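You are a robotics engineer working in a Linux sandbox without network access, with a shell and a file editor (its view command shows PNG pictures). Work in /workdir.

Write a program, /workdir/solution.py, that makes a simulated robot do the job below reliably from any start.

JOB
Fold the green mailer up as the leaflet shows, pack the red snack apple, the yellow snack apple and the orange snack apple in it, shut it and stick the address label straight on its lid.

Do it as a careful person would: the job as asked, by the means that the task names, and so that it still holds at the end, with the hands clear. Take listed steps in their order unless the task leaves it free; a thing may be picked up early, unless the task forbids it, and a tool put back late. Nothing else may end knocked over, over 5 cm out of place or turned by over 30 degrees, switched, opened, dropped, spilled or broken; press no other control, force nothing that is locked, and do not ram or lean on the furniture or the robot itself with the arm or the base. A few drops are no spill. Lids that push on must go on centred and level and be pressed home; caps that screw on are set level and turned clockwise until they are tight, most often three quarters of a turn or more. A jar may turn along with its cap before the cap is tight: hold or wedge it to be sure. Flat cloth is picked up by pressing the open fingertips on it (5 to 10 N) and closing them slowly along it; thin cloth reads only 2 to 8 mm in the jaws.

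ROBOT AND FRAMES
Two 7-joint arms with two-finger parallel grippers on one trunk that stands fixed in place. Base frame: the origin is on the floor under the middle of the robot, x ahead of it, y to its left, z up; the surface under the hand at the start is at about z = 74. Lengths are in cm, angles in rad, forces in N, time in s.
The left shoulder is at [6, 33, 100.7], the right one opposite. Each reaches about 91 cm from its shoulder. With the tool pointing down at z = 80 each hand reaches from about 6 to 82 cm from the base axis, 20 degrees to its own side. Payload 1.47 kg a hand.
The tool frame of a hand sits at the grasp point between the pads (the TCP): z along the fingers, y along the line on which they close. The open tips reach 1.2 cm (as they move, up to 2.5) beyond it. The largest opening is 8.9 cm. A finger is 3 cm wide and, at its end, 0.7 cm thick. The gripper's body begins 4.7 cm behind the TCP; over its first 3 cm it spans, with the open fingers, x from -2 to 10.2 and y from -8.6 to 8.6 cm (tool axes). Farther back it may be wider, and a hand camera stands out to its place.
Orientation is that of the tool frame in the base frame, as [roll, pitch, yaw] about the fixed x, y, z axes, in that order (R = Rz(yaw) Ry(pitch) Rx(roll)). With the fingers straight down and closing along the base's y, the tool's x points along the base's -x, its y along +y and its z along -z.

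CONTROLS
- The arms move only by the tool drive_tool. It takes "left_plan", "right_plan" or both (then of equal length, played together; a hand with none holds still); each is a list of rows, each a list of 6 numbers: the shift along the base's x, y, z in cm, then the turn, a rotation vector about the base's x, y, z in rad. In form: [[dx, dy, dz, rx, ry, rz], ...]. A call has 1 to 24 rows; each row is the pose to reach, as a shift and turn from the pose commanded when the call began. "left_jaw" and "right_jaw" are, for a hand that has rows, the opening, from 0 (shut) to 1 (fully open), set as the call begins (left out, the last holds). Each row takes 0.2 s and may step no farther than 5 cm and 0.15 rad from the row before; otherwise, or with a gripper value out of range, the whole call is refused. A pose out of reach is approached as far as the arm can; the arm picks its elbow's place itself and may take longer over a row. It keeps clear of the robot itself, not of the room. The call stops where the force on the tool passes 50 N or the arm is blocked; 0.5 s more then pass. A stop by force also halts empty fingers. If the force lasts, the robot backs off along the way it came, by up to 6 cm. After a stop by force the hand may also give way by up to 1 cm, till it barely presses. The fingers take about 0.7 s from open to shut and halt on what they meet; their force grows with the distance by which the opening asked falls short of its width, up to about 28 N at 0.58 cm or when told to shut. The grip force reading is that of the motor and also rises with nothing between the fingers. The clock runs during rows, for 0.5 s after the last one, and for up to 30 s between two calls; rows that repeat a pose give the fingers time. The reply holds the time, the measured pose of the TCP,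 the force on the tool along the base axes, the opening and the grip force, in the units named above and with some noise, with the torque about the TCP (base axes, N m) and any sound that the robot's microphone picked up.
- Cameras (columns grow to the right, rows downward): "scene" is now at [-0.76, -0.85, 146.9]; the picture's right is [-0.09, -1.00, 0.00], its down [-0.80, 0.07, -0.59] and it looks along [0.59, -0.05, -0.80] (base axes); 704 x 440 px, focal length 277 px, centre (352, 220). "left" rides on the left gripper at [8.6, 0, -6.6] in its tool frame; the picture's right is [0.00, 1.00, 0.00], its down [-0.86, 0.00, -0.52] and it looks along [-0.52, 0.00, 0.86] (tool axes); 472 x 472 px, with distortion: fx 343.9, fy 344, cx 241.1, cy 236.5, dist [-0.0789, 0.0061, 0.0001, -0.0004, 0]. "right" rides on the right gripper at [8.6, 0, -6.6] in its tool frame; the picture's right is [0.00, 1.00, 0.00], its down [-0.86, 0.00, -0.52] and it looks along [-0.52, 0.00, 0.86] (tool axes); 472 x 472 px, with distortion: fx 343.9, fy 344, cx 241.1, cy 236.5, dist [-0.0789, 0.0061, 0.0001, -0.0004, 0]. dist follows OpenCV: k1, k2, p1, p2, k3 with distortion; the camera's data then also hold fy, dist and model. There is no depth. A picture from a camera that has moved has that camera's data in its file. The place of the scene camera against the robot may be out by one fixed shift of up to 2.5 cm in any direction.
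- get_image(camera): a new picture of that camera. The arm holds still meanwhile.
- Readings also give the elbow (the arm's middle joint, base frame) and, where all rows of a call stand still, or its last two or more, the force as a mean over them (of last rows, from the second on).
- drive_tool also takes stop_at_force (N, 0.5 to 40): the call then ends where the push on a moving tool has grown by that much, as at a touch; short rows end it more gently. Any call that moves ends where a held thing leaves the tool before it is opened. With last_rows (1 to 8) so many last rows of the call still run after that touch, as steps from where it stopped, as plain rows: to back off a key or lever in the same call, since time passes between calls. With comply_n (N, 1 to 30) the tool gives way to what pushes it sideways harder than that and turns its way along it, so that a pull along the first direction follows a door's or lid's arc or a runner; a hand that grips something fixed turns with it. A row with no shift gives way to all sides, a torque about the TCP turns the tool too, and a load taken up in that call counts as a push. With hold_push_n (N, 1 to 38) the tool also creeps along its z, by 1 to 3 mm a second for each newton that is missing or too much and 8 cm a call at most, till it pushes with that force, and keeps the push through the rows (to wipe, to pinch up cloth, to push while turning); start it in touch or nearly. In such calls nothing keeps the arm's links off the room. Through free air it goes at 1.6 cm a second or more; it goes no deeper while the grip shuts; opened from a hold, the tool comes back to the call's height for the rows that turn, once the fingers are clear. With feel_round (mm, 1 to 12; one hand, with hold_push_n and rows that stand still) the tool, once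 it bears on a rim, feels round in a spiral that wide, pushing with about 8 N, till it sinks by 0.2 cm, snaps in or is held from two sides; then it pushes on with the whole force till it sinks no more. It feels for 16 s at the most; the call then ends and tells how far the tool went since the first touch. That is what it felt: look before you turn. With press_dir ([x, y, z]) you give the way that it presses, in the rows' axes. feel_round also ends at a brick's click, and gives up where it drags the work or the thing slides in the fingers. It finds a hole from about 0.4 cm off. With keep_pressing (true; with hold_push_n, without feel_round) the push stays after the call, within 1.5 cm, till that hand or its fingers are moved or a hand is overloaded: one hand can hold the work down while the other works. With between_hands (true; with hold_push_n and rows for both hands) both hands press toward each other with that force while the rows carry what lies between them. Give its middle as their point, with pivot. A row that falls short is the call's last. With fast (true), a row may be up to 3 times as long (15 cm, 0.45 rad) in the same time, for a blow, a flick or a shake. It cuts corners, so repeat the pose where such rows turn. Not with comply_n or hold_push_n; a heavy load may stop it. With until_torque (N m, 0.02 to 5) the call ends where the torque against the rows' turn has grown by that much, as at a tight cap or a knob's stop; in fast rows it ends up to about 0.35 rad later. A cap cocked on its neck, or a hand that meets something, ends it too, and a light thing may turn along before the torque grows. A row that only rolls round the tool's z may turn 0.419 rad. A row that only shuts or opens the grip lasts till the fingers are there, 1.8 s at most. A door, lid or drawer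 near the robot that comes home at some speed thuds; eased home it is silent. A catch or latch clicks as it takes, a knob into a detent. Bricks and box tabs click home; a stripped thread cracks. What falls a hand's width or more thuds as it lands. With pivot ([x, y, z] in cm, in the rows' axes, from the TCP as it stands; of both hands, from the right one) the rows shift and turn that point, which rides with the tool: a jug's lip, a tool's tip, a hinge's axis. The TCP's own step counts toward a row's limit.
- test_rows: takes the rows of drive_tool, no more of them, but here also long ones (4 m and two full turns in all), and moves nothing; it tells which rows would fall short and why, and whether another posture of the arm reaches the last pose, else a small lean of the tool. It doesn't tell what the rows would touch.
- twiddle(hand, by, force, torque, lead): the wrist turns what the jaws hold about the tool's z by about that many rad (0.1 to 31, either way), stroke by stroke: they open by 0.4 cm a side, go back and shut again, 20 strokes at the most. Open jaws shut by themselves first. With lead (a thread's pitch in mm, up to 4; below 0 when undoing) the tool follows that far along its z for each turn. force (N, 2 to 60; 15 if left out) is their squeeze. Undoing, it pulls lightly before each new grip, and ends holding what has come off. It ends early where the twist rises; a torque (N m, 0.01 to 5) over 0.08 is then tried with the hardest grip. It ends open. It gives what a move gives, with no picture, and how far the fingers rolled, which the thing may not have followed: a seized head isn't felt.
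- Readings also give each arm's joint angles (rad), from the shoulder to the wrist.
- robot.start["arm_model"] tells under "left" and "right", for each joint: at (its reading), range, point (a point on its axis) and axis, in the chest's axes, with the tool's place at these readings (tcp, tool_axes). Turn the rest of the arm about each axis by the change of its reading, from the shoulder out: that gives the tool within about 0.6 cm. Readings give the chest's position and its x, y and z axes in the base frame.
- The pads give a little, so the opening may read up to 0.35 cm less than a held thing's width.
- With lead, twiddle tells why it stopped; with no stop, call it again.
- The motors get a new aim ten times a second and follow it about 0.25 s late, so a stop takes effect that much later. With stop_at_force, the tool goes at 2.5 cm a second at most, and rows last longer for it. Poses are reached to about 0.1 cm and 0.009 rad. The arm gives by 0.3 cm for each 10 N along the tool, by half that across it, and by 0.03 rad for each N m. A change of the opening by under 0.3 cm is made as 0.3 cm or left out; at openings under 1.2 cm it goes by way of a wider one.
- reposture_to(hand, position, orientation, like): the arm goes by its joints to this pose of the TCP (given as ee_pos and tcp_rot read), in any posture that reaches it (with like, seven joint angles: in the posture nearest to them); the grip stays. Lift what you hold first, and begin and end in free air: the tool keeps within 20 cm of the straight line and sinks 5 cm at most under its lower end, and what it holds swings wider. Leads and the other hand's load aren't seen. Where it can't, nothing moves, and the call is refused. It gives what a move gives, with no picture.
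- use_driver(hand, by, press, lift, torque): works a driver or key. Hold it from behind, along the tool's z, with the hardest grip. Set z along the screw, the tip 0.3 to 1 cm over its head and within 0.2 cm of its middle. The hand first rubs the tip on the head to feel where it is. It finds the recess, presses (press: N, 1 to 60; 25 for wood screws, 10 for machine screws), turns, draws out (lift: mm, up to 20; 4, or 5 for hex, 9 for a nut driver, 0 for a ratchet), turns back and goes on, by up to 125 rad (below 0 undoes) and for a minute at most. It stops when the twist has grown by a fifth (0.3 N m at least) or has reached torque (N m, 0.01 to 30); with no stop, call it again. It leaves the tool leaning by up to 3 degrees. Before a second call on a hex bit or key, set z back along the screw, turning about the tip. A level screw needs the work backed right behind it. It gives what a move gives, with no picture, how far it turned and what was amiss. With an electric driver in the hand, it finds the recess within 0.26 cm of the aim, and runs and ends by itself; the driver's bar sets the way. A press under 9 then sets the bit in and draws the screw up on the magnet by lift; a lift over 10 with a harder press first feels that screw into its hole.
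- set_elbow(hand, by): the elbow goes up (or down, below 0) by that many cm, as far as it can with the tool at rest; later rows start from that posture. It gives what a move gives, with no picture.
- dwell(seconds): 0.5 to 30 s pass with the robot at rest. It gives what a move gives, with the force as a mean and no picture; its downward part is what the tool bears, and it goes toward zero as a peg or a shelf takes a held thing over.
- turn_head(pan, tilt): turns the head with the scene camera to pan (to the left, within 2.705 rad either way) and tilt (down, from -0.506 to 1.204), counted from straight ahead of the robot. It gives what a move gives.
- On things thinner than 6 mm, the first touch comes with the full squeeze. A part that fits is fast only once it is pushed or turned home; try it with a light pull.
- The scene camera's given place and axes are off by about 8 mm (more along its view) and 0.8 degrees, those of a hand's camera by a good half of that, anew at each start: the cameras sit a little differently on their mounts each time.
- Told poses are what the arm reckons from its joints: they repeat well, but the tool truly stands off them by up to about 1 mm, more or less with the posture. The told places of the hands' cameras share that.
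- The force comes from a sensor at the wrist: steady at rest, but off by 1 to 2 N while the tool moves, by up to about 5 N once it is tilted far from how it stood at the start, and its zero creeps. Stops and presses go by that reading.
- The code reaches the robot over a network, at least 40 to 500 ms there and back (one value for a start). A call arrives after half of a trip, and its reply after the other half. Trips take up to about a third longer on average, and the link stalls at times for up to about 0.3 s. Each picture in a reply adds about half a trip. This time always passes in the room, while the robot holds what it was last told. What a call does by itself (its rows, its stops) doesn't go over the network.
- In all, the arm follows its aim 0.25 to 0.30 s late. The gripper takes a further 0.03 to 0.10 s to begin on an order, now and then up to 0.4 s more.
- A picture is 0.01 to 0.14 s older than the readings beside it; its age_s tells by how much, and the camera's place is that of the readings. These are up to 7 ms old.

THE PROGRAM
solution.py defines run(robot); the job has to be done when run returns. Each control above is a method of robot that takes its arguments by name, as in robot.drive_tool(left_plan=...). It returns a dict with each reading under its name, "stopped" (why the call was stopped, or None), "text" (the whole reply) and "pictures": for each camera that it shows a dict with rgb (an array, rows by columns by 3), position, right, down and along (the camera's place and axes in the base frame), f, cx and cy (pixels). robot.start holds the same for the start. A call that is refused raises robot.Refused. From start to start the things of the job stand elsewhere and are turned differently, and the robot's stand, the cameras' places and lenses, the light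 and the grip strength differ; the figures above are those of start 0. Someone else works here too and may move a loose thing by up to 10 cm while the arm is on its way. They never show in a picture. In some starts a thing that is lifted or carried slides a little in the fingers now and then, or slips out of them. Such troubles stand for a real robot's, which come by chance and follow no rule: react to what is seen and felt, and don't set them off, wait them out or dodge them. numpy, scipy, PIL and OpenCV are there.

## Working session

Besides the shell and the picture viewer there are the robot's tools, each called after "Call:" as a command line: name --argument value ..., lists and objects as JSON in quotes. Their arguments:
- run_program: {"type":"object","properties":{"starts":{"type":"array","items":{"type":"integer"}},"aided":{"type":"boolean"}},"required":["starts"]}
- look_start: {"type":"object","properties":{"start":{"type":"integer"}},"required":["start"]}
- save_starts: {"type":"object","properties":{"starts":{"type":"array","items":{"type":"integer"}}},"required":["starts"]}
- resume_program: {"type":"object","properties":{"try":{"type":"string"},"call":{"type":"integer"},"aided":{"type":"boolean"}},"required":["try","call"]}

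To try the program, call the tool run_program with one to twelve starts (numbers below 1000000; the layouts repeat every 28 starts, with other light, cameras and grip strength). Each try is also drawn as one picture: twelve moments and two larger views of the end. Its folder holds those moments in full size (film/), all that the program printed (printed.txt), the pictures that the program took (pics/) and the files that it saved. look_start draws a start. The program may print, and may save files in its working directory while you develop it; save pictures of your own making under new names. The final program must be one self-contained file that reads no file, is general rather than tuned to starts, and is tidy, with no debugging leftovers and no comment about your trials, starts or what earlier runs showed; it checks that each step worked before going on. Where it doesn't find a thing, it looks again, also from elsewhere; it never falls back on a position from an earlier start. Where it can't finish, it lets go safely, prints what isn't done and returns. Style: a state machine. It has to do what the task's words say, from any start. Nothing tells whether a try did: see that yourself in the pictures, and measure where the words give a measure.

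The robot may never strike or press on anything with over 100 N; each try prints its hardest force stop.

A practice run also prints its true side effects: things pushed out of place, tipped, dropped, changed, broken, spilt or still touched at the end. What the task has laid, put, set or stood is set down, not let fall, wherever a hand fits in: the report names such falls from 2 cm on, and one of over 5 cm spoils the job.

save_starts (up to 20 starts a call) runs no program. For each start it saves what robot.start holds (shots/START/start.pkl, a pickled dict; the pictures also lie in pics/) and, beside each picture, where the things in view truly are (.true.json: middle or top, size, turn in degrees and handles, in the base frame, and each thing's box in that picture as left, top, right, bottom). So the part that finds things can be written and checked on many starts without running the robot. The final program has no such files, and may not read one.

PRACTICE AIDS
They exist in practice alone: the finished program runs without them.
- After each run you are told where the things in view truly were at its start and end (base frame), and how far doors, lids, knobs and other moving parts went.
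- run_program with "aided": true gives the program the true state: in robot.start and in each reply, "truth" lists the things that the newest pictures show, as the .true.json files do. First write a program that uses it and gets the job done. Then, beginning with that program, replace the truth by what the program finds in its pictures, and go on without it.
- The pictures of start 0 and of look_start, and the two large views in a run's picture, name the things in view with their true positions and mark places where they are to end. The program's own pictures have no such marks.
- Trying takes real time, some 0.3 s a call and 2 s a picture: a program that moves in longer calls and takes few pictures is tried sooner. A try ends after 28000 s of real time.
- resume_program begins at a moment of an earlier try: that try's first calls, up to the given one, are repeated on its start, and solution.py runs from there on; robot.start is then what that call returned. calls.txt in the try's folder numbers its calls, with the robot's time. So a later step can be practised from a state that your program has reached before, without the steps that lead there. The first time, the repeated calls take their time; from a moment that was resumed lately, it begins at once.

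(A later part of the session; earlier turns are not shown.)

Call:
run_program --starts '[158,149,142,155,148,161,166,143,150,154,140,164]'

```text
start 158: the program ran to its end; ended at 1331 s after 739 calls; force stops 4, the hardest at 50 N; side effects: none; picture: runs/066_start158/film.png
truly, at the start (base frame, cm): green mailer middle [70.0, -12.4, 74.1], turned 82.0 degrees; snack apple middle [37.7, -45.4, 76.5], turned 63.0 degrees; green mailer inside top [69.6, -12.4, 74.3], turned 82.0 degrees; snack apple middle [54.8, -51.9, 76.6], turned -42.0 degrees; snack apple middle [52.5, -40.2, 76.6], turned 176.0 degrees; address label middle [41.8, 11.5, 81.5], turned -102.0 degrees; label feeder middle [45.0, 10.8, 77.7], turned -102.0 degrees; green mailer tuck flap middle [42.9, -8.5, 74.1], turned to -0.0 degrees (shut 90.0, open 0.0); green mailer right lid wing middle [53.3, 1.9, 74.1], turned to 0.0 degrees (shut 90.0, open 0.0); green mailer lid middle [51.7, -9.8, 74.1], turned to -0.0 degrees (shut 90.0, open 0.0); green mailer right back ear middle [62.7, 1.4, 74.1], turned to 0.0 degrees (shut 90.0, open 0.0); green mailer back wall middle [60.8, -11.1, 74.1], turned to -0.0 degrees (shut 90.0, open 0.0); green mailer left lid wing middle [50.0, -21.4, 74.1], turned to 0.0 degrees (shut 90.0, open 0.0); green mailer left back ear middle [59.1, -23.6, 74.1], turned to 0.0 degrees (shut 90.0, open 0.0); green mailer right outer wall middle [72.0, 1.2, 74.1], turned to -0.0 degrees (shut 90.0, open 0.0); green mailer right wall top middle [72.5, 5.0, 74.1], turned to 0.0 degrees (shut 90.0, open 0.0)
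truly, at the end (base frame, cm): address label middle [47.1, -13.7, 81.0], turned -101.0 degrees; green mailer right wall top middle [45.5, -21.7, 81.1], turned to 89.6 degrees (shut 90.0, open 0.0); green mailer right outer wall middle [45.4, -22.0, 77.6], turned to 89.6 degrees (shut 90.0, open 0.0); green mailer right lid wing middle [45.8, -20.8, 78.2], turned to 93.4 degrees (shut 90.0, open 0.0); green mailer right inner wall middle [45.6, -21.3, 77.7], turned to 89.8 degrees (shut 90.0, open 0.0); green mailer lid middle [47.5, -11.9, 80.8], turned to 91.5 degrees (shut 90.0, open 0.0)
truly, parts that move: green mailer tuck flap turns from 90 (shut) to 0 (open) degrees: -0 at the start, -0 to 113.6 on the way, 88.1 at the end; green mailer right lid wing turns from 90 (shut) to 0 (open) degrees: 0 at the start, -3.5 to 172 on the way, 93.4 at the end; green mailer lid turns from 90 (shut) to 0 (open) degrees: -0 at the start, -1.8 to 91.5 on the way, 91.5 at the end; green mailer right back ear turns from 90 (shut) to 0 (open) degrees: 0 at the start, 0 to 172 on the way, 89.5 at the end; green mailer back wall turns from 90 (shut) to 0 (open) degrees: -0 at the start, -0.7 to 121.8 on the way, 90.8 at the end; green mailer left lid wing turns from 90 (shut) to 0 (open) degrees: 0 at the start, -2.3 to 172 on the way, 92.8 at the end; green mailer left back ear turns from 90 (shut) to 0 (open) degrees: 0 at the start, 0 to 172 on the way, 89.5 at the end; green mailer right outer wall turns from 90 (shut) to 0 (open) degrees: -0 at the start, -1.5 to 90.4 on the way, 89.6 at the end
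slide: stopped in row 8 (right hand): the force on the tool passed its limit at 50 N (the readings are from after the stop); the commanded pose is now the measured one
front wall: stopped in row 7 (right hand): the force on the tool passed its limit at 50 N (the readings are from after the stop); the commanded pose is now the measured one
front wall: stopped in row 7 (right hand): the force on the tool passed its limit at 50 N (the readings are from after the stop); the commanded pose is now the measured one
front wall: stopped in row 7 (right hand): the force on the tool passed its limit at 50 N (the readings are from after the stop); the commanded pose is now the measured one
The mailer is folded, packed, shut and labelled.

start 149: the program ran to its end; ended at 1069 s after 575 calls; force stops 0; side effects: none; picture: runs/066_start149/film.png
truly, at the start (base frame, cm): green mailer middle [54.5, 8.8, 74.1], turned -102.0 degrees; snack apple middle [47.5, -33.2, 76.5], turned 149.0 degrees; green mailer inside top [54.9, 8.7, 74.3], turned -102.0 degrees; snack apple middle [63.2, -27.5, 76.6], turned -23.0 degrees; snack apple middle [69.9, -16.4, 76.6], turned -100.0 degrees; address label middle [60.2, 43.2, 81.5], turned -122.0 degrees; green mailer left front ear middle [48.2, 23.1, 74.1], turned to -0.0 degrees (shut 90.0, open 0.0); green mailer left outer wall middle [57.5, 22.2, 74.1], turned to -0.0 degrees (shut 90.0, open 0.0); green mailer left wall top middle [58.3, 25.9, 74.1], turned to 0.0 degrees (shut 90.0, open 0.0); green mailer front wall middle [45.4, 10.8, 74.1], turned to 0.0 degrees (shut 90.0, open 0.0); green mailer left inner wall middle [59.1, 29.6, 74.1], turned to 0.0 degrees (shut 90.0, open 0.0); green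 mailer left back ear middle [66.2, 19.1, 74.1], turned to 0.0 degrees (shut 90.0, open 0.0); label feeder middle [63.0, 41.5, 77.7], turned -122.0 degrees; green mailer back wall middle [63.6, 6.8, 74.1], turned to -0.0 degrees (shut 90.0, open 0.0); green mailer right front ear middle [42.8, -1.6, 74.1], turned to -0.0 degrees (shut 90.0, open 0.0); green mailer right inner wall middle [49.9, -12.0, 74.1], turned to 0.0 degrees (shut 90.0, open 0.0)
truly, at the end (base frame, cm): address label middle [50.0, -8.2, 81.0], turned -100.0 degrees; green mailer right wall top middle [48.2, -16.2, 81.1], turned to 89.4 degrees (shut 90.0, open 0.0); green mailer right outer wall middle [48.1, -16.5, 77.6], turned to 89.6 degrees (shut 90.0, open 0.0); green mailer right lid wing middle [48.5, -15.2, 78.2], turned to 93.7 degrees (shut 90.0, open 0.0); green mailer right inner wall middle [48.3, -15.8, 77.7], turned to 90.0 degrees (shut 90.0, open 0.0)
truly, parts that move: green mailer left front ear turns from 90 (shut) to 0 (open) degrees: -0 at the start, -78.8 to 172 on the way, 89.5 at the end; green mailer left outer wall turns from 90 (shut) to 0 (open) degrees: -0 at the start, -0 to 90.4 on the way, 89.6 at the end; green mailer left wall top turns from 90 (shut) to 0 (open) degrees: 0 at the start, 0 to 99.6 on the way, 90.5 at the end; green mailer front wall turns from 90 (shut) to 0 (open) degrees: 0 at the start, -4.1 to 161.7 on the way, 89.4 at the end; green mailer left inner wall turns from 90 (shut) to 0 (open) degrees: 0 at the start, 0 to 98.9 on the way, 88.9 at the end; green mailer left back ear turns from 90 (shut) to 0 (open) degrees: 0 at the start, 0 to 172 on the way, 89.5 at the end; green mailer back wall turns from 90 (shut) to 0 (open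) degrees: -0 at the start, -0.8 to 122 on the way, 90.8 at the end; green mailer right front ear turns from 90 (shut) to 0 (open) degrees: -0 at the start, -78.8 to 172 on the way, 89.5 at the end
The mailer is folded, packed, shut and labelled.

start 142: the program ran to its end; ended at 1024 s after 568 calls; force stops 0; side effects: none; picture: runs/066_start142/film.png
truly, at the start (base frame, cm): green mailer middle [46.7, 5.4, 74.1], turned -102.0 degrees; snack apple middle [56.3, -20.4, 76.5], turned -96.0 degrees; green mailer inside top [47.1, 5.4, 74.3], turned -102.0 degrees; snack apple middle [39.7, -33.9, 76.6], turned 71.0 degrees; snack apple middle [66.0, -25.4, 76.6], turned 25.0 degrees; address label middle [55.3, 37.2, 81.5], turned -70.0 degrees; green mailer left front ear middle [40.3, 19.7, 74.1], turned to -0.0 degrees (shut 90.0, open 0.0); green mailer right inner wall middle [42.3, -15.4, 74.1], turned to 0.0 degrees (shut 90.0, open 0.0); green mailer left outer wall middle [49.6, 18.9, 74.1], turned to -0.0 degrees (shut 90.0, open 0.0); green mailer front wall middle [37.6, 7.4, 74.1], turned to 0.0 degrees (shut 90.0, open 0.0); green mailer left wall top middle [50.3, 22.7, 74.1], turned to 0.0 degrees (shut 90.0, open 0.0); green mailer right wall top middle [43.1, -11.8, 74.1], turned to 0.0 degrees (shut 90.0, open 0.0); green mailer left inner wall middle [51.1, 26.3, 74.1], turned to 0.0 degrees (shut 90.0, open 0.0); green mailer left back ear middle [58.3, 15.9, 74.1], turned to 0.0 degrees (shut 90.0, open 0.0); green mailer right back ear middle [53.1, -8.8, 74.1], turned to 0.0 degrees (shut 90.0, open 0.0); green mailer back wall middle [55.9, 3.5, 74.1], turned to -0.0 degrees (shut 90.0, open 0.0)
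truly, at the end (base frame, cm): address label middle [47.2, -9.4, 81.0], turned -100.0 degrees; green mailer right wall top middle [45.7, -17.5, 81.1], turned to 84.1 degrees (shut 90.0, open 0.0); label feeder middle [58.4, 38.3, 77.7], turned -69.0 degrees; green mailer right outer wall middle [45.6, -17.9, 77.6], turned to 89.6 degrees (shut 90.0, open 0.0); green mailer right lid wing middle [46.0, -16.6, 78.3], turned to 94.3 degrees (shut 90.0, open 0.0); green mailer right inner wall middle [45.8, -17.2, 77.7], turned to 95.3 degrees (shut 90.0, open 0.0)
truly, parts that move: green mailer left front ear turns from 90 (shut) to 0 (open) degrees: -0 at the start, -78.9 to 172 on the way, 89.5 at the end; green mailer right inner wall turns from 90 (shut) to 0 (open) degrees: 0 at the start, 0 to 109.6 on the way, 95.3 at the end; green mailer left outer wall turns from 90 (shut) to 0 (open) degrees: -0 at the start, -0 to 90.4 on the way, 89.6 at the end; green mailer front wall turns from 90 (shut) to 0 (open) degrees: 0 at the start, -3.8 to 162 on the way, 89.4 at the end; green mailer left wall top turns from 90 (shut) to 0 (open) degrees: 0 at the start, 0 to 99.1 on the way, 87.3 at the end; green mailer right wall top turns from 90 (shut) to 0 (open) degrees: 0 at the start, 0 to 99.7 on the way, 84.1 at the end; green mailer left inner wall turns from 90 (shut) to 0 (open) degrees: 0 at the start, 0 to 109.3 on the way, 92.1 at the end; green mailer left back ear turns from 90 (shut) to 0 (open) degrees: 0 at the start, 0 to 172 on the way, 89.5 at the end
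The mailer is folded, packed, shut and labelled.

start 155: the program ran to its end; ended at 1090 s after 602 calls; force stops 0; side effects: none; picture: runs/066_start155/film.png
truly, at the start (base frame, cm): green mailer middle [57.3, 5.6, 74.1], turned -107.0 degrees; snack apple middle [54.0, -25.6, 76.5], turned -129.0 degrees; green mailer inside top [57.6, 5.5, 74.3], turned -107.0 degrees; snack apple middle [74.8, -24.6, 76.6], turned -130.0 degrees; snack apple middle [82.1, -15.6, 76.6], turned -87.0 degrees; address label middle [59.8, 41.7, 81.5], turned -102.0 degrees; green mailer left front ear middle [52.2, 20.4, 74.1], turned to -0.0 degrees (shut 90.0, open 0.0); green mailer front wall middle [48.3, 8.4, 74.1], turned to 0.0 degrees (shut 90.0, open 0.0); green mailer left outer wall middle [61.3, 18.8, 74.1], turned to -0.0 degrees (shut 90.0, open 0.0); green mailer left wall top middle [62.4, 22.4, 74.1], turned to 0.0 degrees (shut 90.0, open 0.0); green mailer left inner wall middle [63.5, 26.0, 74.1], turned to 0.0 degrees (shut 90.0, open 0.0); green mailer right inner wall middle [51.0, -14.7, 74.1], turned to 0.0 degrees (shut 90.0, open 0.0); green mailer right wall top middle [52.1, -11.2, 74.1], turned to 0.0 degrees (shut 90.0, open 0.0); green mailer right front ear middle [44.7, -3.7, 74.1], turned to -0.0 degrees (shut 90.0, open 0.0); green mailer right outer wall middle [53.2, -7.6, 74.1], turned to -0.0 degrees (shut 90.0, open 0.0); green mailer left back ear middle [69.8, 15.0, 74.1], turned to 0.0 degrees (shut 90.0, open 0.0)
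truly, at the end (base frame, cm): address label middle [49.3, -7.6, 81.0], turned -102.0 degrees; green mailer right wall top middle [47.5, -15.5, 81.1], turned to 89.3 degrees (shut 90.0, open 0.0); green mailer right outer wall middle [47.5, -15.9, 77.6], turned to 89.6 degrees (shut 90.0, open 0.0); green mailer right lid wing middle [47.9, -14.7, 78.2], turned to 92.5 degrees (shut 90.0, open 0.0)
truly, parts that move: green mailer left front ear turns from 90 (shut) to 0 (open) degrees: -0 at the start, -78.9 to 172 on the way, 89.5 at the end; green mailer front wall turns from 90 (shut) to 0 (open) degrees: 0 at the start, -3.9 to 161.7 on the way, 89.4 at the end; green mailer left outer wall turns from 90 (shut) to 0 (open) degrees: -0 at the start, -0 to 90.5 on the way, 89.6 at the end; green mailer left wall top turns from 90 (shut) to 0 (open) degrees: 0 at the start, 0 to 99 on the way, 89.4 at the end; green mailer left inner wall turns from 90 (shut) to 0 (open) degrees: 0 at the start, 0 to 109.4 on the way, 90.1 at the end; green mailer right inner wall turns from 90 (shut) to 0 (open) degrees: 0 at the start, 0 to 108.2 on the way, 90.1 at the end; green mailer right wall top turns from 90 (shut) to 0 (open) degrees: 0 at the start, 0 to 99.6 on the way, 89.3 at the end; green mailer right front ear turns from 90 (shut) to 0 (open) degrees: -0 at the start, -78.9 to 172 on the way, 89.5 at the end
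slide: the blank did not follow the fingers
The mailer is folded, packed, shut and labelled.

start 148: the program ran to its end; ended at 1029 s after 584 calls; force stops 0; side effects: none; picture: runs/066_start148/film.png
truly, at the start (base frame, cm): green mailer middle [50.8, 8.8, 74.1], turned -95.0 degrees; snack apple middle [42.3, -13.4, 76.6], turned -105.0 degrees; green mailer inside top [51.2, 8.8, 74.3], turned -95.0 degrees; snack apple middle [50.6, -23.7, 76.6], turned 142.0 degrees; snack apple middle [69.3, -23.0, 76.6], turned 130.0 degrees; address label middle [67.6, 39.3, 81.5], turned -124.0 degrees; green mailer left front ear middle [42.7, 22.2, 74.1], turned to -0.0 degrees (shut 90.0, open 0.0); green mailer front wall middle [41.5, 9.6, 74.1], turned to 0.0 degrees (shut 90.0, open 0.0); green mailer left outer wall middle [52.0, 22.6, 74.1], turned to -0.0 degrees (shut 90.0, open 0.0); green mailer right inner wall middle [49.0, -12.4, 74.1], turned to -0.0 degrees (shut 90.0, open 0.0); green mailer left wall top middle [52.4, 26.4, 74.1], turned to 0.0 degrees (shut 90.0, open 0.0); green mailer right wall top middle [49.3, -8.7, 74.1], turned to -0.0 degrees (shut 90.0, open 0.0); green mailer left inner wall middle [52.7, 30.1, 74.1], turned to 0.0 degrees (shut 90.0, open 0.0); green mailer right outer wall middle [49.6, -4.9, 74.1], turned to -0.0 degrees (shut 90.0, open 0.0); green mailer right front ear middle [40.5, -2.9, 74.1], turned to -0.0 degrees (shut 90.0, open 0.0); green mailer left back ear middle [61.1, 20.6, 74.1], turned to 0.0 degrees (shut 90.0, open 0.0)
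truly, at the end (base frame, cm): address label middle [47.5, -3.5, 81.0], turned -101.0 degrees; green mailer right wall top middle [45.9, -11.6, 81.1], turned to 83.6 degrees (shut 90.0, open 0.0)
truly, parts that move: green mailer left front ear turns from 90 (shut) to 0 (open) degrees: -0 at the start, -78.8 to 172 on the way, 89.5 at the end; green mailer front wall turns from 90 (shut) to 0 (open) degrees: 0 at the start, -4 to 161.7 on the way, 89.4 at the end; green mailer left outer wall turns from 90 (shut) to 0 (open) degrees: -0 at the start, -0 to 90.4 on the way, 89.6 at the end; green mailer right inner wall turns from 90 (shut) to 0 (open) degrees: -0 at the start, -0 to 108.8 on the way, 95.8 at the end; green mailer left wall top turns from 90 (shut) to 0 (open) degrees: 0 at the start, 0 to 99.5 on the way, 88.5 at the end; green mailer right wall top turns from 90 (shut) to 0 (open) degrees: -0 at the start, -0 to 99.5 on the way, 83.6 at the end; green mailer left inner wall turns from 90 (shut) to 0 (open) degrees: 0 at the start, 0 to 108.8 on the way, 90.9 at the end; green mailer right outer wall turns from 90 (shut) to 0 (open) degrees: -0 at the start, -0 to 90.4 on the way, 89.6 at the end
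right flap: stopped in row 5 (right hand): the arm was blocked (forearm on something outside); the commanded pose is now the measured one
The mailer is folded, packed, shut and labelled.

start 161: the program ran to its end; ended at 1010 s after 569 calls; force stops 0; side effects: none; picture: runs/066_start161/film.png
truly, at the start (base frame, cm): green mailer middle [44.4, -6.9, 74.1], turned -81.0 degrees; snack apple middle [38.9, -33.6, 76.5], turned 82.0 degrees; green mailer inside top [44.8, -6.8, 74.3], turned -81.0 degrees; snack apple middle [56.2, -36.6, 76.6], turned -17.0 degrees; snack apple middle [46.6, -32.9, 76.7], turned -4.0 degrees; address label middle [47.7, 37.4, 81.5], turned -111.0 degrees; green mailer left outer wall middle [42.3, 6.7, 74.1], turned to -0.0 degrees (shut 90.0, open 0.0); green mailer left wall top middle [41.7, 10.5, 74.1], turned to 0.0 degrees (shut 90.0, open 0.0); green mailer left back ear middle [51.6, 7.0, 74.1], turned to 0.0 degrees (shut 90.0, open 0.0); green mailer left inner wall middle [41.1, 14.1, 74.1], turned to 0.0 degrees (shut 90.0, open 0.0); green mailer left front ear middle [33.3, 4.1, 74.1], turned to -0.0 degrees (shut 90.0, open 0.0); green mailer left lid wing middle [60.9, 7.6, 74.1], turned to 0.0 degrees (shut 90.0, open 0.0); green mailer back wall middle [53.7, -5.5, 74.1], turned to -0.0 degrees (shut 90.0, open 0.0); green mailer right front ear middle [37.3, -20.8, 74.1], turned to -0.0 degrees (shut 90.0, open 0.0); green mailer front wall middle [35.2, -8.4, 74.1], turned to 0.0 degrees (shut 90.0, open 0.0); green mailer right wall top middle [47.1, -24.3, 74.2], turned to -0.0 degrees (shut 90.0, open 0.0)
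truly, at the end (base frame, cm): address label middle [47.8, -9.2, 81.0], turned -100.0 degrees; label feeder middle [50.7, 36.2, 77.7], turned -110.0 degrees; green mailer right wall top middle [46.1, -17.1, 81.0], turned to 91.5 degrees (shut 90.0, open 0.0); green mailer right outer wall middle [46.0, -17.4, 77.6], turned to 89.6 degrees (shut 90.0, open 0.0); green mailer right lid wing middle [46.4, -16.3, 78.2], turned to 90.3 degrees (shut 90.0, open 0.0); green mailer right inner wall middle [46.2, -16.7, 77.6], turned to 87.9 degrees (shut 90.0, open 0.0)
truly, parts that move: green mailer left outer wall turns from 90 (shut) to 0 (open) degrees: -0 at the start, -0 to 90.4 on the way, 89.6 at the end; green mailer left wall top turns from 90 (shut) to 0 (open) degrees: 0 at the start, 0 to 99.5 on the way, 88.3 at the end; green mailer left back ear turns from 90 (shut) to 0 (open) degrees: 0 at the start, 0 to 172 on the way, 89.5 at the end; green mailer left inner wall turns from 90 (shut) to 0 (open) degrees: 0 at the start, 0 to 109 on the way, 91.1 at the end; green mailer left front ear turns from 90 (shut) to 0 (open) degrees: -0 at the start, -78.8 to 172 on the way, 89.5 at the end; green mailer left lid wing turns from 90 (shut) to 0 (open) degrees: 0 at the start, -1.3 to 172 on the way, 92.7 at the end; green mailer back wall turns from 90 (shut) to 0 (open) degrees: -0 at the start, -0.8 to 122.1 on the way, 90.8 at the end; green mailer right front ear turns from 90 (shut) to 0 (open) degrees: -0 at the start, -78.8 to 172 on the way, 89.5 at the end
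The mailer is folded, packed, shut and labelled.

start 166: the program ran to its end; ended at 1282 s after 628 calls; force stops 1, the hardest at 50 N; side effects: none; picture: runs/066_start166/film.png
truly, at the start (base frame, cm): green mailer middle [47.5, -12.9, 74.1], turned -80.0 degrees; snack apple middle [43.6, -35.5, 76.5], turned -87.0 degrees; green mailer inside top [47.9, -12.8, 74.3], turned -80.0 degrees; snack apple middle [54.1, -42.8, 76.6], turned 97.0 degrees; snack apple middle [71.3, -25.4, 76.7], turned -132.0 degrees; address label middle [66.7, 29.9, 81.5], turned -107.0 degrees; green mailer left wall top middle [44.4, 4.4, 74.1], turned to 0.0 degrees (shut 90.0, open 0.0); green mailer left inner wall middle [43.7, 8.1, 74.1], turned to 0.0 degrees (shut 90.0, open 0.0); green mailer left outer wall middle [45.0, 0.7, 74.1], turned to -0.0 degrees (shut 90.0, open 0.0); green mailer left back ear middle [54.3, 1.2, 74.1], turned to 0.0 degrees (shut 90.0, open 0.0); green mailer right inner wall middle [51.2, -33.9, 74.1], turned to 0.0 degrees (shut 90.0, open 0.0); green mailer left front ear middle [36.2, -2.1, 74.1], turned to -0.0 degrees (shut 90.0, open 0.0); green mailer right wall top middle [50.6, -30.2, 74.1], turned to 0.0 degrees (shut 90.0, open 0.0); green mailer right outer wall middle [49.9, -26.5, 74.1], turned to -0.0 degrees (shut 90.0, open 0.0); green mailer right front ear middle [40.6, -26.9, 74.1], turned to -0.0 degrees (shut 90.0, open 0.0); green mailer left lid wing middle [63.7, 2.0, 74.1], turned to 0.0 degrees (shut 90.0, open 0.0)
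truly, at the end (base frame, cm): address label middle [47.5, -9.6, 81.0], turned -101.0 degrees; green mailer right wall top middle [45.8, -17.5, 81.1], turned to 89.5 degrees (shut 90.0, open 0.0); green mailer right outer wall middle [45.8, -17.8, 77.6], turned to 89.6 degrees (shut 90.0, open 0.0); green mailer right lid wing middle [46.2, -16.6, 78.2], turned to 92.6 degrees (shut 90.0, open 0.0); green mailer right inner wall middle [45.9, -17.1, 77.7], turned to 89.9 degrees (shut 90.0, open 0.0)
truly, parts that move: green mailer left wall top turns from 90 (shut) to 0 (open) degrees: 0 at the start, 0 to 99.4 on the way, 90.1 at the end; green mailer left inner wall turns from 90 (shut) to 0 (open) degrees: 0 at the start, 0 to 108.4 on the way, 89.3 at the end; green mailer left outer wall turns from 90 (shut) to 0 (open) degrees: -0 at the start, -0 to 90.4 on the way, 89.6 at the end; green mailer left back ear turns from 90 (shut) to 0 (open) degrees: 0 at the start, 0 to 172 on the way, 89.5 at the end; green mailer right inner wall turns from 90 (shut) to 0 (open) degrees: 0 at the start, 0 to 109.3 on the way, 89.9 at the end; green mailer left front ear turns from 90 (shut) to 0 (open) degrees: -0 at the start, -78.9 to 172 on the way, 89.8 at the end; green mailer right wall top turns from 90 (shut) to 0 (open) degrees: 0 at the start, 0 to 99.5 on the way, 89.5 at the end; green mailer right outer wall turns from 90 (shut) to 0 (open) degrees: -0 at the start, -0.1 to 90.4 on the way, 89.6 at the end
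left ears: stopped in row 10 (left hand): the force on the tool passed its limit at 50 N (the readings are from after the stop); the commanded pose is now the measured one
right flap: the side flap is not curled
The mailer is folded, packed, shut and labelled.

start 143: the program ran to its end; ended at 1179 s after 569 calls; force stops 0; side effects: none; picture: runs/066_start143/film.png
truly, at the start (base frame, cm): green mailer middle [59.0, -9.3, 74.1], turned 42.0 degrees; snack apple middle [55.5, -49.3, 76.5], turned 77.0 degrees; green mailer inside top [58.7, -9.0, 74.3], turned 42.0 degrees; snack apple middle [48.0, -28.7, 76.6], turned -61.0 degrees; snack apple middle [55.7, -41.2, 76.6], turned 178.0 degrees; address label middle [47.7, 31.8, 81.5], turned -108.0 degrees; green mailer tuck flap middle [40.5, 10.9, 74.1], turned to -0.0 degrees (shut 90.0, open 0.0); green mailer left inner wall middle [43.2, -23.7, 74.1], turned to 0.0 degrees (shut 90.0, open 0.0); green mailer lid middle [46.4, 4.4, 74.1], turned to -0.0 degrees (shut 90.0, open 0.0); green mailer left lid wing middle [37.8, -3.6, 74.1], turned to 0.0 degrees (shut 90.0, open 0.0); green mailer left front ear middle [55.9, -24.6, 74.1], turned to -0.0 degrees (shut 90.0, open 0.0); green mailer left wall top middle [46.0, -21.2, 74.1], turned to 0.0 degrees (shut 90.0, open 0.0); green mailer back wall middle [52.6, -2.4, 74.1], turned to -0.0 degrees (shut 90.0, open 0.0); green mailer left outer wall middle [48.8, -18.6, 74.1], turned to -0.0 degrees (shut 90.0, open 0.0); green mailer right lid wing middle [55.1, 12.3, 74.1], turned to 0.0 degrees (shut 90.0, open 0.0); green mailer left back ear middle [43.4, -11.0, 74.1], turned to 0.0 degrees (shut 90.0, open 0.0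)
truly, at the end (base frame, cm): address label middle [48.2, -9.6, 81.0], turned -100.0 degrees; label feeder middle [50.8, 30.7, 77.7], turned -108.0 degrees; green mailer right wall top middle [46.6, -17.9, 81.1], turned to 81.9 degrees (shut 90.0, open 0.0); green mailer right outer wall middle [46.6, -18.2, 77.6], turned to 89.7 degrees (shut 90.0, open 0.0); green mailer right lid wing middle [47.0, -16.9, 78.3], turned to 93.9 degrees (shut 90.0, open 0.0); green mailer right inner wall middle [46.7, -17.5, 77.7], turned to 97.5 degrees (shut 90.0, open 0.0)
truly, parts that move: green mailer tuck flap turns from 90 (shut) to 0 (open) degrees: -0 at the start, -0 to 110.8 on the way, 88.1 at the end; green mailer left inner wall turns from 90 (shut) to 0 (open) degrees: 0 at the start, 0 to 109.1 on the way, 91.6 at the end; green mailer lid turns from 90 (shut) to 0 (open) degrees: -0 at the start, -1.5 to 91.5 on the way, 91.5 at the end; green mailer left lid wing turns from 90 (shut) to 0 (open) degrees: 0 at the start, -1.5 to 172 on the way, 94.3 at the end; green mailer left front ear turns from 90 (shut) to 0 (open) degrees: -0 at the start, -78.9 to 172 on the way, 89.5 at the end; green mailer left wall top turns from 90 (shut) to 0 (open) degrees: 0 at the start, 0 to 99.5 on the way, 87.8 at the end; green mailer back wall turns from 90 (shut) to 0 (open) degrees: -0 at the start, -0.6 to 121.6 on the way, 90.8 at the end; green mailer left outer wall turns from 90 (shut) to 0 (open) degrees: -0 at the start, -0 to 90.5 on the way, 89.6 at the end
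The mailer is folded, packed, shut and labelled.

start 150: the program ran to its end; ended at 1069 s after 591 calls; force stops 0; side effects: none; picture: runs/066_start150/film.png
truly, at the start (base frame, cm): green mailer middle [69.5, -5.5, 74.1], turned 62.0 degrees; snack apple middle [49.8, -27.0, 76.5], turned 2.0 degrees; green mailer inside top [69.1, -5.3, 74.3], turned 62.0 degrees; snack apple middle [44.2, -12.8, 76.6], turned 127.0 degrees; snack apple middle [61.6, -42.1, 76.6], turned -170.0 degrees; address label middle [48.1, 32.6, 81.5], turned -81.0 degrees; green mailer tuck flap middle [45.2, 7.3, 74.1], turned to -0.0 degrees (shut 90.0, open 0.0); green mailer lid middle [53.1, 3.2, 74.1], turned to -0.0 degrees (shut 90.0, open 0.0); green mailer right lid wing middle [58.5, 13.6, 74.1], turned to 0.0 degrees (shut 90.0, open 0.0); green mailer left lid wing middle [47.6, -7.2, 74.1], turned to 0.0 degrees (shut 90.0, open 0.0); label feeder middle [51.3, 33.1, 77.7], turned -81.0 degrees; green mailer left inner wall middle [59.5, -24.3, 74.1], turned to 0.0 degrees (shut 90.0, open 0.0); green mailer back wall middle [61.2, -1.1, 74.1], turned to -0.0 degrees (shut 90.0, open 0.0); green mailer left back ear middle [55.4, -12.3, 74.1], turned to 0.0 degrees (shut 90.0, open 0.0); green mailer left wall top middle [61.3, -21.0, 74.1], turned to 0.0 degrees (shut 90.0, open 0.0); green mailer right back ear middle [67.2, 10.0, 74.1], turned to 0.0 degrees (shut 90.0, open 0.0)
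truly, at the end (base frame, cm): address label middle [48.0, -9.7, 81.0], turned -100.0 degrees; label feeder middle [51.4, 33.0, 77.7], turned -80.0 degrees; green mailer right wall top middle [46.5, -18.0, 81.1], turned to 81.3 degrees (shut 90.0, open 0.0); green mailer right outer wall middle [46.4, -18.3, 77.6], turned to 89.7 degrees (shut 90.0, open 0.0); green mailer right lid wing middle [46.8, -17.0, 78.3], turned to 95.2 degrees (shut 90.0, open 0.0); green mailer right inner wall middle [46.5, -17.6, 77.8], turned to 98.1 degrees (shut 90.0, open 0.0)
truly, parts that move: green mailer tuck flap turns from 90 (shut) to 0 (open) degrees: -0 at the start, -0 to 112.3 on the way, 88.1 at the end; green mailer lid turns from 90 (shut) to 0 (open) degrees: -0 at the start, -1.6 to 91.5 on the way, 91.5 at the end; green mailer right lid wing turns from 90 (shut) to 0 (open) degrees: 0 at the start, -3 to 172 on the way, 95.2 at the end; green mailer left lid wing turns from 90 (shut) to 0 (open) degrees: 0 at the start, -1.8 to 172 on the way, 92.7 at the end; green mailer left inner wall turns from 90 (shut) to 0 (open) degrees: 0 at the start, 0 to 109.4 on the way, 91.9 at the end; green mailer back wall turns from 90 (shut) to 0 (open) degrees: -0 at the start, -0.7 to 121.5 on the way, 90.8 at the end; green mailer left back ear turns from 90 (shut) to 0 (open) degrees: 0 at the start, 0 to 172 on the way, 89.5 at the end; green mailer left wall top turns from 90 (shut) to 0 (open) degrees: 0 at the start, 0 to 99.5 on the way, 87.5 at the end
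The mailer is folded, packed, shut and labelled.

start 154: the program ran to its end; ended at 992 s after 566 calls; force stops 0; side effects: none; picture: runs/066_start154/film.png
truly, at the start (base frame, cm): green mailer middle [50.5, -9.0, 74.1], turned -92.0 degrees; snack apple middle [48.9, -54.8, 76.5], turned 156.0 degrees; green mailer inside top [50.9, -9.1, 74.3], turned -92.0 degrees; snack apple middle [50.7, -44.4, 76.6], turned 49.0 degrees; snack apple middle [61.1, -47.5, 76.6], turned -100.0 degrees; address label middle [48.4, 23.8, 81.5], turned -77.0 degrees; green mailer left front ear middle [41.7, 3.9, 74.1], turned to -0.0 degrees (shut 90.0, open 0.0); green mailer left outer wall middle [51.0, 4.7, 74.1], turned to -0.0 degrees (shut 90.0, open 0.0); green mailer left wall top middle [51.1, 8.5, 74.1], turned to 0.0 degrees (shut 90.0, open 0.0); green mailer left inner wall middle [51.3, 12.2, 74.1], turned to 0.0 degrees (shut 90.0, open 0.0); green mailer front wall middle [41.1, -8.7, 74.1], turned to 0.0 degrees (shut 90.0, open 0.0); green mailer left back ear middle [60.2, 3.2, 74.1], turned to 0.0 degrees (shut 90.0, open 0.0); label feeder middle [51.6, 24.6, 77.7], turned -77.0 degrees; green mailer back wall middle [59.8, -9.4, 74.1], turned to -0.0 degrees (shut 90.0, open 0.0); green mailer left lid wing middle [69.5, 2.0, 74.1], turned to 0.0 degrees (shut 90.0, open 0.0); green mailer right front ear middle [40.8, -21.3, 74.1], turned to -0.0 degrees (shut 90.0, open 0.0)
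truly, at the end (base frame, cm): address label middle [44.6, -19.3, 81.0], turned -101.0 degrees; green mailer right wall top middle [43.0, -27.5, 81.1], turned to 84.8 degrees (shut 90.0, open 0.0); green mailer right lid wing middle [43.4, -26.5, 78.2], turned to 93.3 degrees (shut 90.0, open 0.0); green mailer right outer wall middle [43.0, -27.8, 77.6], turned to 89.6 degrees (shut 90.0, open 0.0); green mailer right front ear middle [39.8, -26.8, 77.5], turned to 89.5 degrees (shut 90.0, open 0.0); green mailer right inner wall middle [43.1, -27.1, 77.7], turned to 94.6 degrees (shut 90.0, open 0.0); green mailer lid middle [45.1, -17.7, 80.8], turned to 91.5 degrees (shut 90.0, open 0.0); label feeder middle [51.6, 24.5, 77.7], turned -76.0 degrees; green mailer front wall middle [39.2, -16.5, 77.6], turned to 89.4 degrees (shut 90.0, open 0.0); green mailer tuck flap middle [39.5, -16.5, 77.5], turned to 88.1 degrees (shut 90.0, open 0.0); green mailer back wall middle [50.8, -18.8, 77.6], turned to 90.8 degrees (shut 90.0, open 0.0)
truly, parts that move: green mailer left front ear turns from 90 (shut) to 0 (open) degrees: -0 at the start, -78.8 to 172 on the way, 89.5 at the end; green mailer left outer wall turns from 90 (shut) to 0 (open) degrees: -0 at the start, -0 to 90.4 on the way, 89.6 at the end; green mailer left wall top turns from 90 (shut) to 0 (open) degrees: 0 at the start, 0 to 99.4 on the way, 88.3 at the end; green mailer left inner wall turns from 90 (shut) to 0 (open) degrees: 0 at the start, 0 to 107.5 on the way, 91.1 at the end; green mailer front wall turns from 90 (shut) to 0 (open) degrees: 0 at the start, -4 to 161.6 on the way, 89.4 at the end; green mailer left back ear turns from 90 (shut) to 0 (open) degrees: 0 at the start, 0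 to 172 on the way, 89.5 at the end; green mailer back wall turns from 90 (shut) to 0 (open) degrees: -0 at the start, -0.8 to 121.7 on the way, 90.8 at the end; green mailer left lid wing turns from 90 (shut) to 0 (open) degrees: 0 at the start, -1.5 to 172 on the way, 92.5 at the end
The mailer is folded, packed, shut and labelled.

start 140: the program ran to its end; ended at 949 s after 565 calls; force stops 0; side effects: none; picture: runs/066_start140/film.png
truly, at the start (base frame, cm): green mailer middle [45.1, -10.2, 74.1], turned -107.0 degrees; snack apple middle [42.8, -41.4, 76.5], turned -7.0 degrees; green mailer inside top [45.4, -10.4, 74.3], turned -107.0 degrees; snack apple middle [51.9, -41.7, 76.6], turned 180.0 degrees; snack apple middle [63.5, -30.9, 76.6], turned 178.0 degrees; address label middle [57.5, 27.6, 81.5], turned -112.0 degrees; green mailer right inner wall middle [38.7, -30.6, 74.1], turned to 0.0 degrees (shut 90.0, open 0.0); green mailer left front ear middle [40.0, 4.6, 74.1], turned to -0.0 degrees (shut 90.0, open 0.0); green mailer right wall top middle [39.8, -27.0, 74.1], turned to 0.0 degrees (shut 90.0, open 0.0); green mailer right outer wall middle [40.9, -23.4, 74.1], turned to -0.0 degrees (shut 90.0, open 0.0); green mailer left outer wall middle [49.2, 2.9, 74.1], turned to -0.0 degrees (shut 90.0, open 0.0); green mailer left wall top middle [50.3, 6.5, 74.1], turned to 0.0 degrees (shut 90.0, open 0.0); green mailer left inner wall middle [51.4, 10.1, 74.1], turned to 0.0 degrees (shut 90.0, open 0.0); green mailer right back ear middle [50.1, -25.0, 74.1], turned to 0.0 degrees (shut 90.0, open 0.0); green mailer front wall middle [36.2, -7.5, 74.1], turned to 0.0 degrees (shut 90.0, open 0.0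); green mailer right front ear middle [32.5, -19.6, 74.1], turned to -0.0 degrees (shut 90.0, open 0.0)
truly, at the end (base frame, cm): address label middle [47.2, -9.5, 81.0], turned -101.0 degrees; green mailer right wall top middle [45.6, -17.5, 81.1], turned to 88.9 degrees (shut 90.0, open 0.0); green mailer right outer wall middle [45.6, -17.8, 77.6], turned to 89.6 degrees (shut 90.0, open 0.0); green mailer right lid wing middle [46.0, -16.6, 78.2], turned to 92.4 degrees (shut 90.0, open 0.0); green mailer right inner wall middle [45.7, -17.1, 77.7], turned to 90.5 degrees (shut 90.0, open 0.0)
truly, parts that move: green mailer right inner wall turns from 90 (shut) to 0 (open) degrees: 0 at the start, 0 to 109.4 on the way, 90.5 at the end; green mailer left front ear turns from 90 (shut) to 0 (open) degrees: -0 at the start, -78.2 to 172 on the way, 89.5 at the end; green mailer right wall top turns from 90 (shut) to 0 (open) degrees: 0 at the start, 0 to 99.6 on the way, 88.9 at the end; green mailer right outer wall turns from 90 (shut) to 0 (open) degrees: -0 at the start, -0 to 90.4 on the way, 89.6 at the end; green mailer left outer wall turns from 90 (shut) to 0 (open) degrees: -0 at the start, -0 to 90.4 on the way, 89.6 at the end; green mailer left wall top turns from 90 (shut) to 0 (open) degrees: 0 at the start, 0 to 99 on the way, 84.4 at the end; green mailer left inner wall turns from 90 (shut) to 0 (open) degrees: 0 at the start, 0 to 99.2 on the way, 94.9 at the end; green mailer right back ear turns from 90 (shut) to 0 (open) degrees: 0 at the start, 0 to 172 on the way, 89.5 at the end
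The mailer is folded, packed, shut and labelled.

start 164: the program ran to its end; ended at 1172 s after 571 calls; force stops 0; side effects: none; picture: runs/066_start164/film.png
truly, at the start (base frame, cm): green mailer middle [45.7, -2.2, 74.1], turned -62.0 degrees; snack apple middle [33.9, -42.3, 76.5], turned 123.0 degrees; green mailer inside top [46.1, -2.0, 74.3], turned -62.0 degrees; snack apple middle [45.1, -45.6, 76.6], turned 44.0 degrees; snack apple middle [59.6, -33.2, 76.6], turned -159.0 degrees; address label middle [44.1, 30.5, 81.5], turned -75.0 degrees; green mailer left back ear middle [47.9, 13.3, 74.1], turned to 0.0 degrees (shut 90.0, open 0.0); green mailer left outer wall middle [39.3, 10.0, 74.1], turned to -0.0 degrees (shut 90.0, open 0.0); green mailer left wall top middle [37.5, 13.3, 74.1], turned to 0.0 degrees (shut 90.0, open 0.0); green mailer back wall middle [54.0, 2.2, 74.1], turned to -0.0 degrees (shut 90.0, open 0.0); green mailer left inner wall middle [35.7, 16.6, 74.1], turned to 0.0 degrees (shut 90.0, open 0.0); green mailer left lid wing middle [56.6, 16.9, 74.1], turned to 0.0 degrees (shut 90.0, open 0.0); green mailer left front ear middle [31.6, 4.7, 74.1], turned to -0.0 degrees (shut 90.0, open 0.0); green mailer lid middle [62.1, 6.5, 74.1], turned to -0.0 degrees (shut 90.0, open 0.0); label feeder middle [47.3, 31.4, 77.7], turned -75.0 degrees; green mailer front wall middle [37.5, -6.6, 74.1], turned to 0.0 degrees (shut 90.0, open 0.0)
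truly, at the end (base frame, cm): address label middle [45.3, -19.5, 81.0], turned -100.0 degrees; green mailer right wall top middle [43.7, -27.7, 81.1], turned to 87.2 degrees (shut 90.0, open 0.0); green mailer right lid wing middle [44.0, -26.7, 78.2], turned to 93.4 degrees (shut 90.0, open 0.0); green mailer right outer wall middle [43.6, -28.0, 77.6], turned to 89.6 degrees (shut 90.0, open 0.0); label feeder middle [47.3, 31.3, 77.7], turned -75.0 degrees; green mailer right inner wall middle [43.8, -27.3, 77.7], turned to 92.2 degrees (shut 90.0, open 0.0); green mailer lid middle [45.5, -17.8, 80.8], turned to 91.5 degrees (shut 90.0, open 0.0); green mailer front wall middle [39.6, -16.7, 77.6], turned to 89.4 degrees (shut 90.0, open 0.0); green mailer tuck flap middle [39.9, -16.8, 77.5], turned to 88.1 degrees (shut 90.0, open 0.0); green mailer back wall middle [51.2, -18.8, 77.6], turned to 90.8 degrees (shut 90.0, open 0.0)
truly, parts that move: green mailer left back ear turns from 90 (shut) to 0 (open) degrees: 0 at the start, 0 to 172 on the way, 89.5 at the end; green mailer left outer wall turns from 90 (shut) to 0 (open) degrees: -0 at the start, -0 to 90.5 on the way, 89.6 at the end; green mailer left wall top turns from 90 (shut) to 0 (open) degrees: 0 at the start, 0 to 99.4 on the way, 87.6 at the end; green mailer back wall turns from 90 (shut) to 0 (open) degrees: -0 at the start, -0.9 to 121.5 on the way, 90.8 at the end; green mailer left inner wall turns from 90 (shut) to 0 (open) degrees: 0 at the start, 0 to 109.5 on the way, 91.8 at the end; green mailer left lid wing turns from 90 (shut) to 0 (open) degrees: 0 at the start, -1.3 to 172 on the way, 94.5 at the end; green mailer left front ear turns from 90 (shut) to 0 (open) degrees: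 -0 at the start, -78.9 to 172 on the way, 89.5 at the end; green mailer lid turns from 90 (shut) to 0 (open) degrees: -0 at the start, -1.6 to 91.5 on the way, 91.5 at the end
The mailer is folded, packed, shut and labelled.
```

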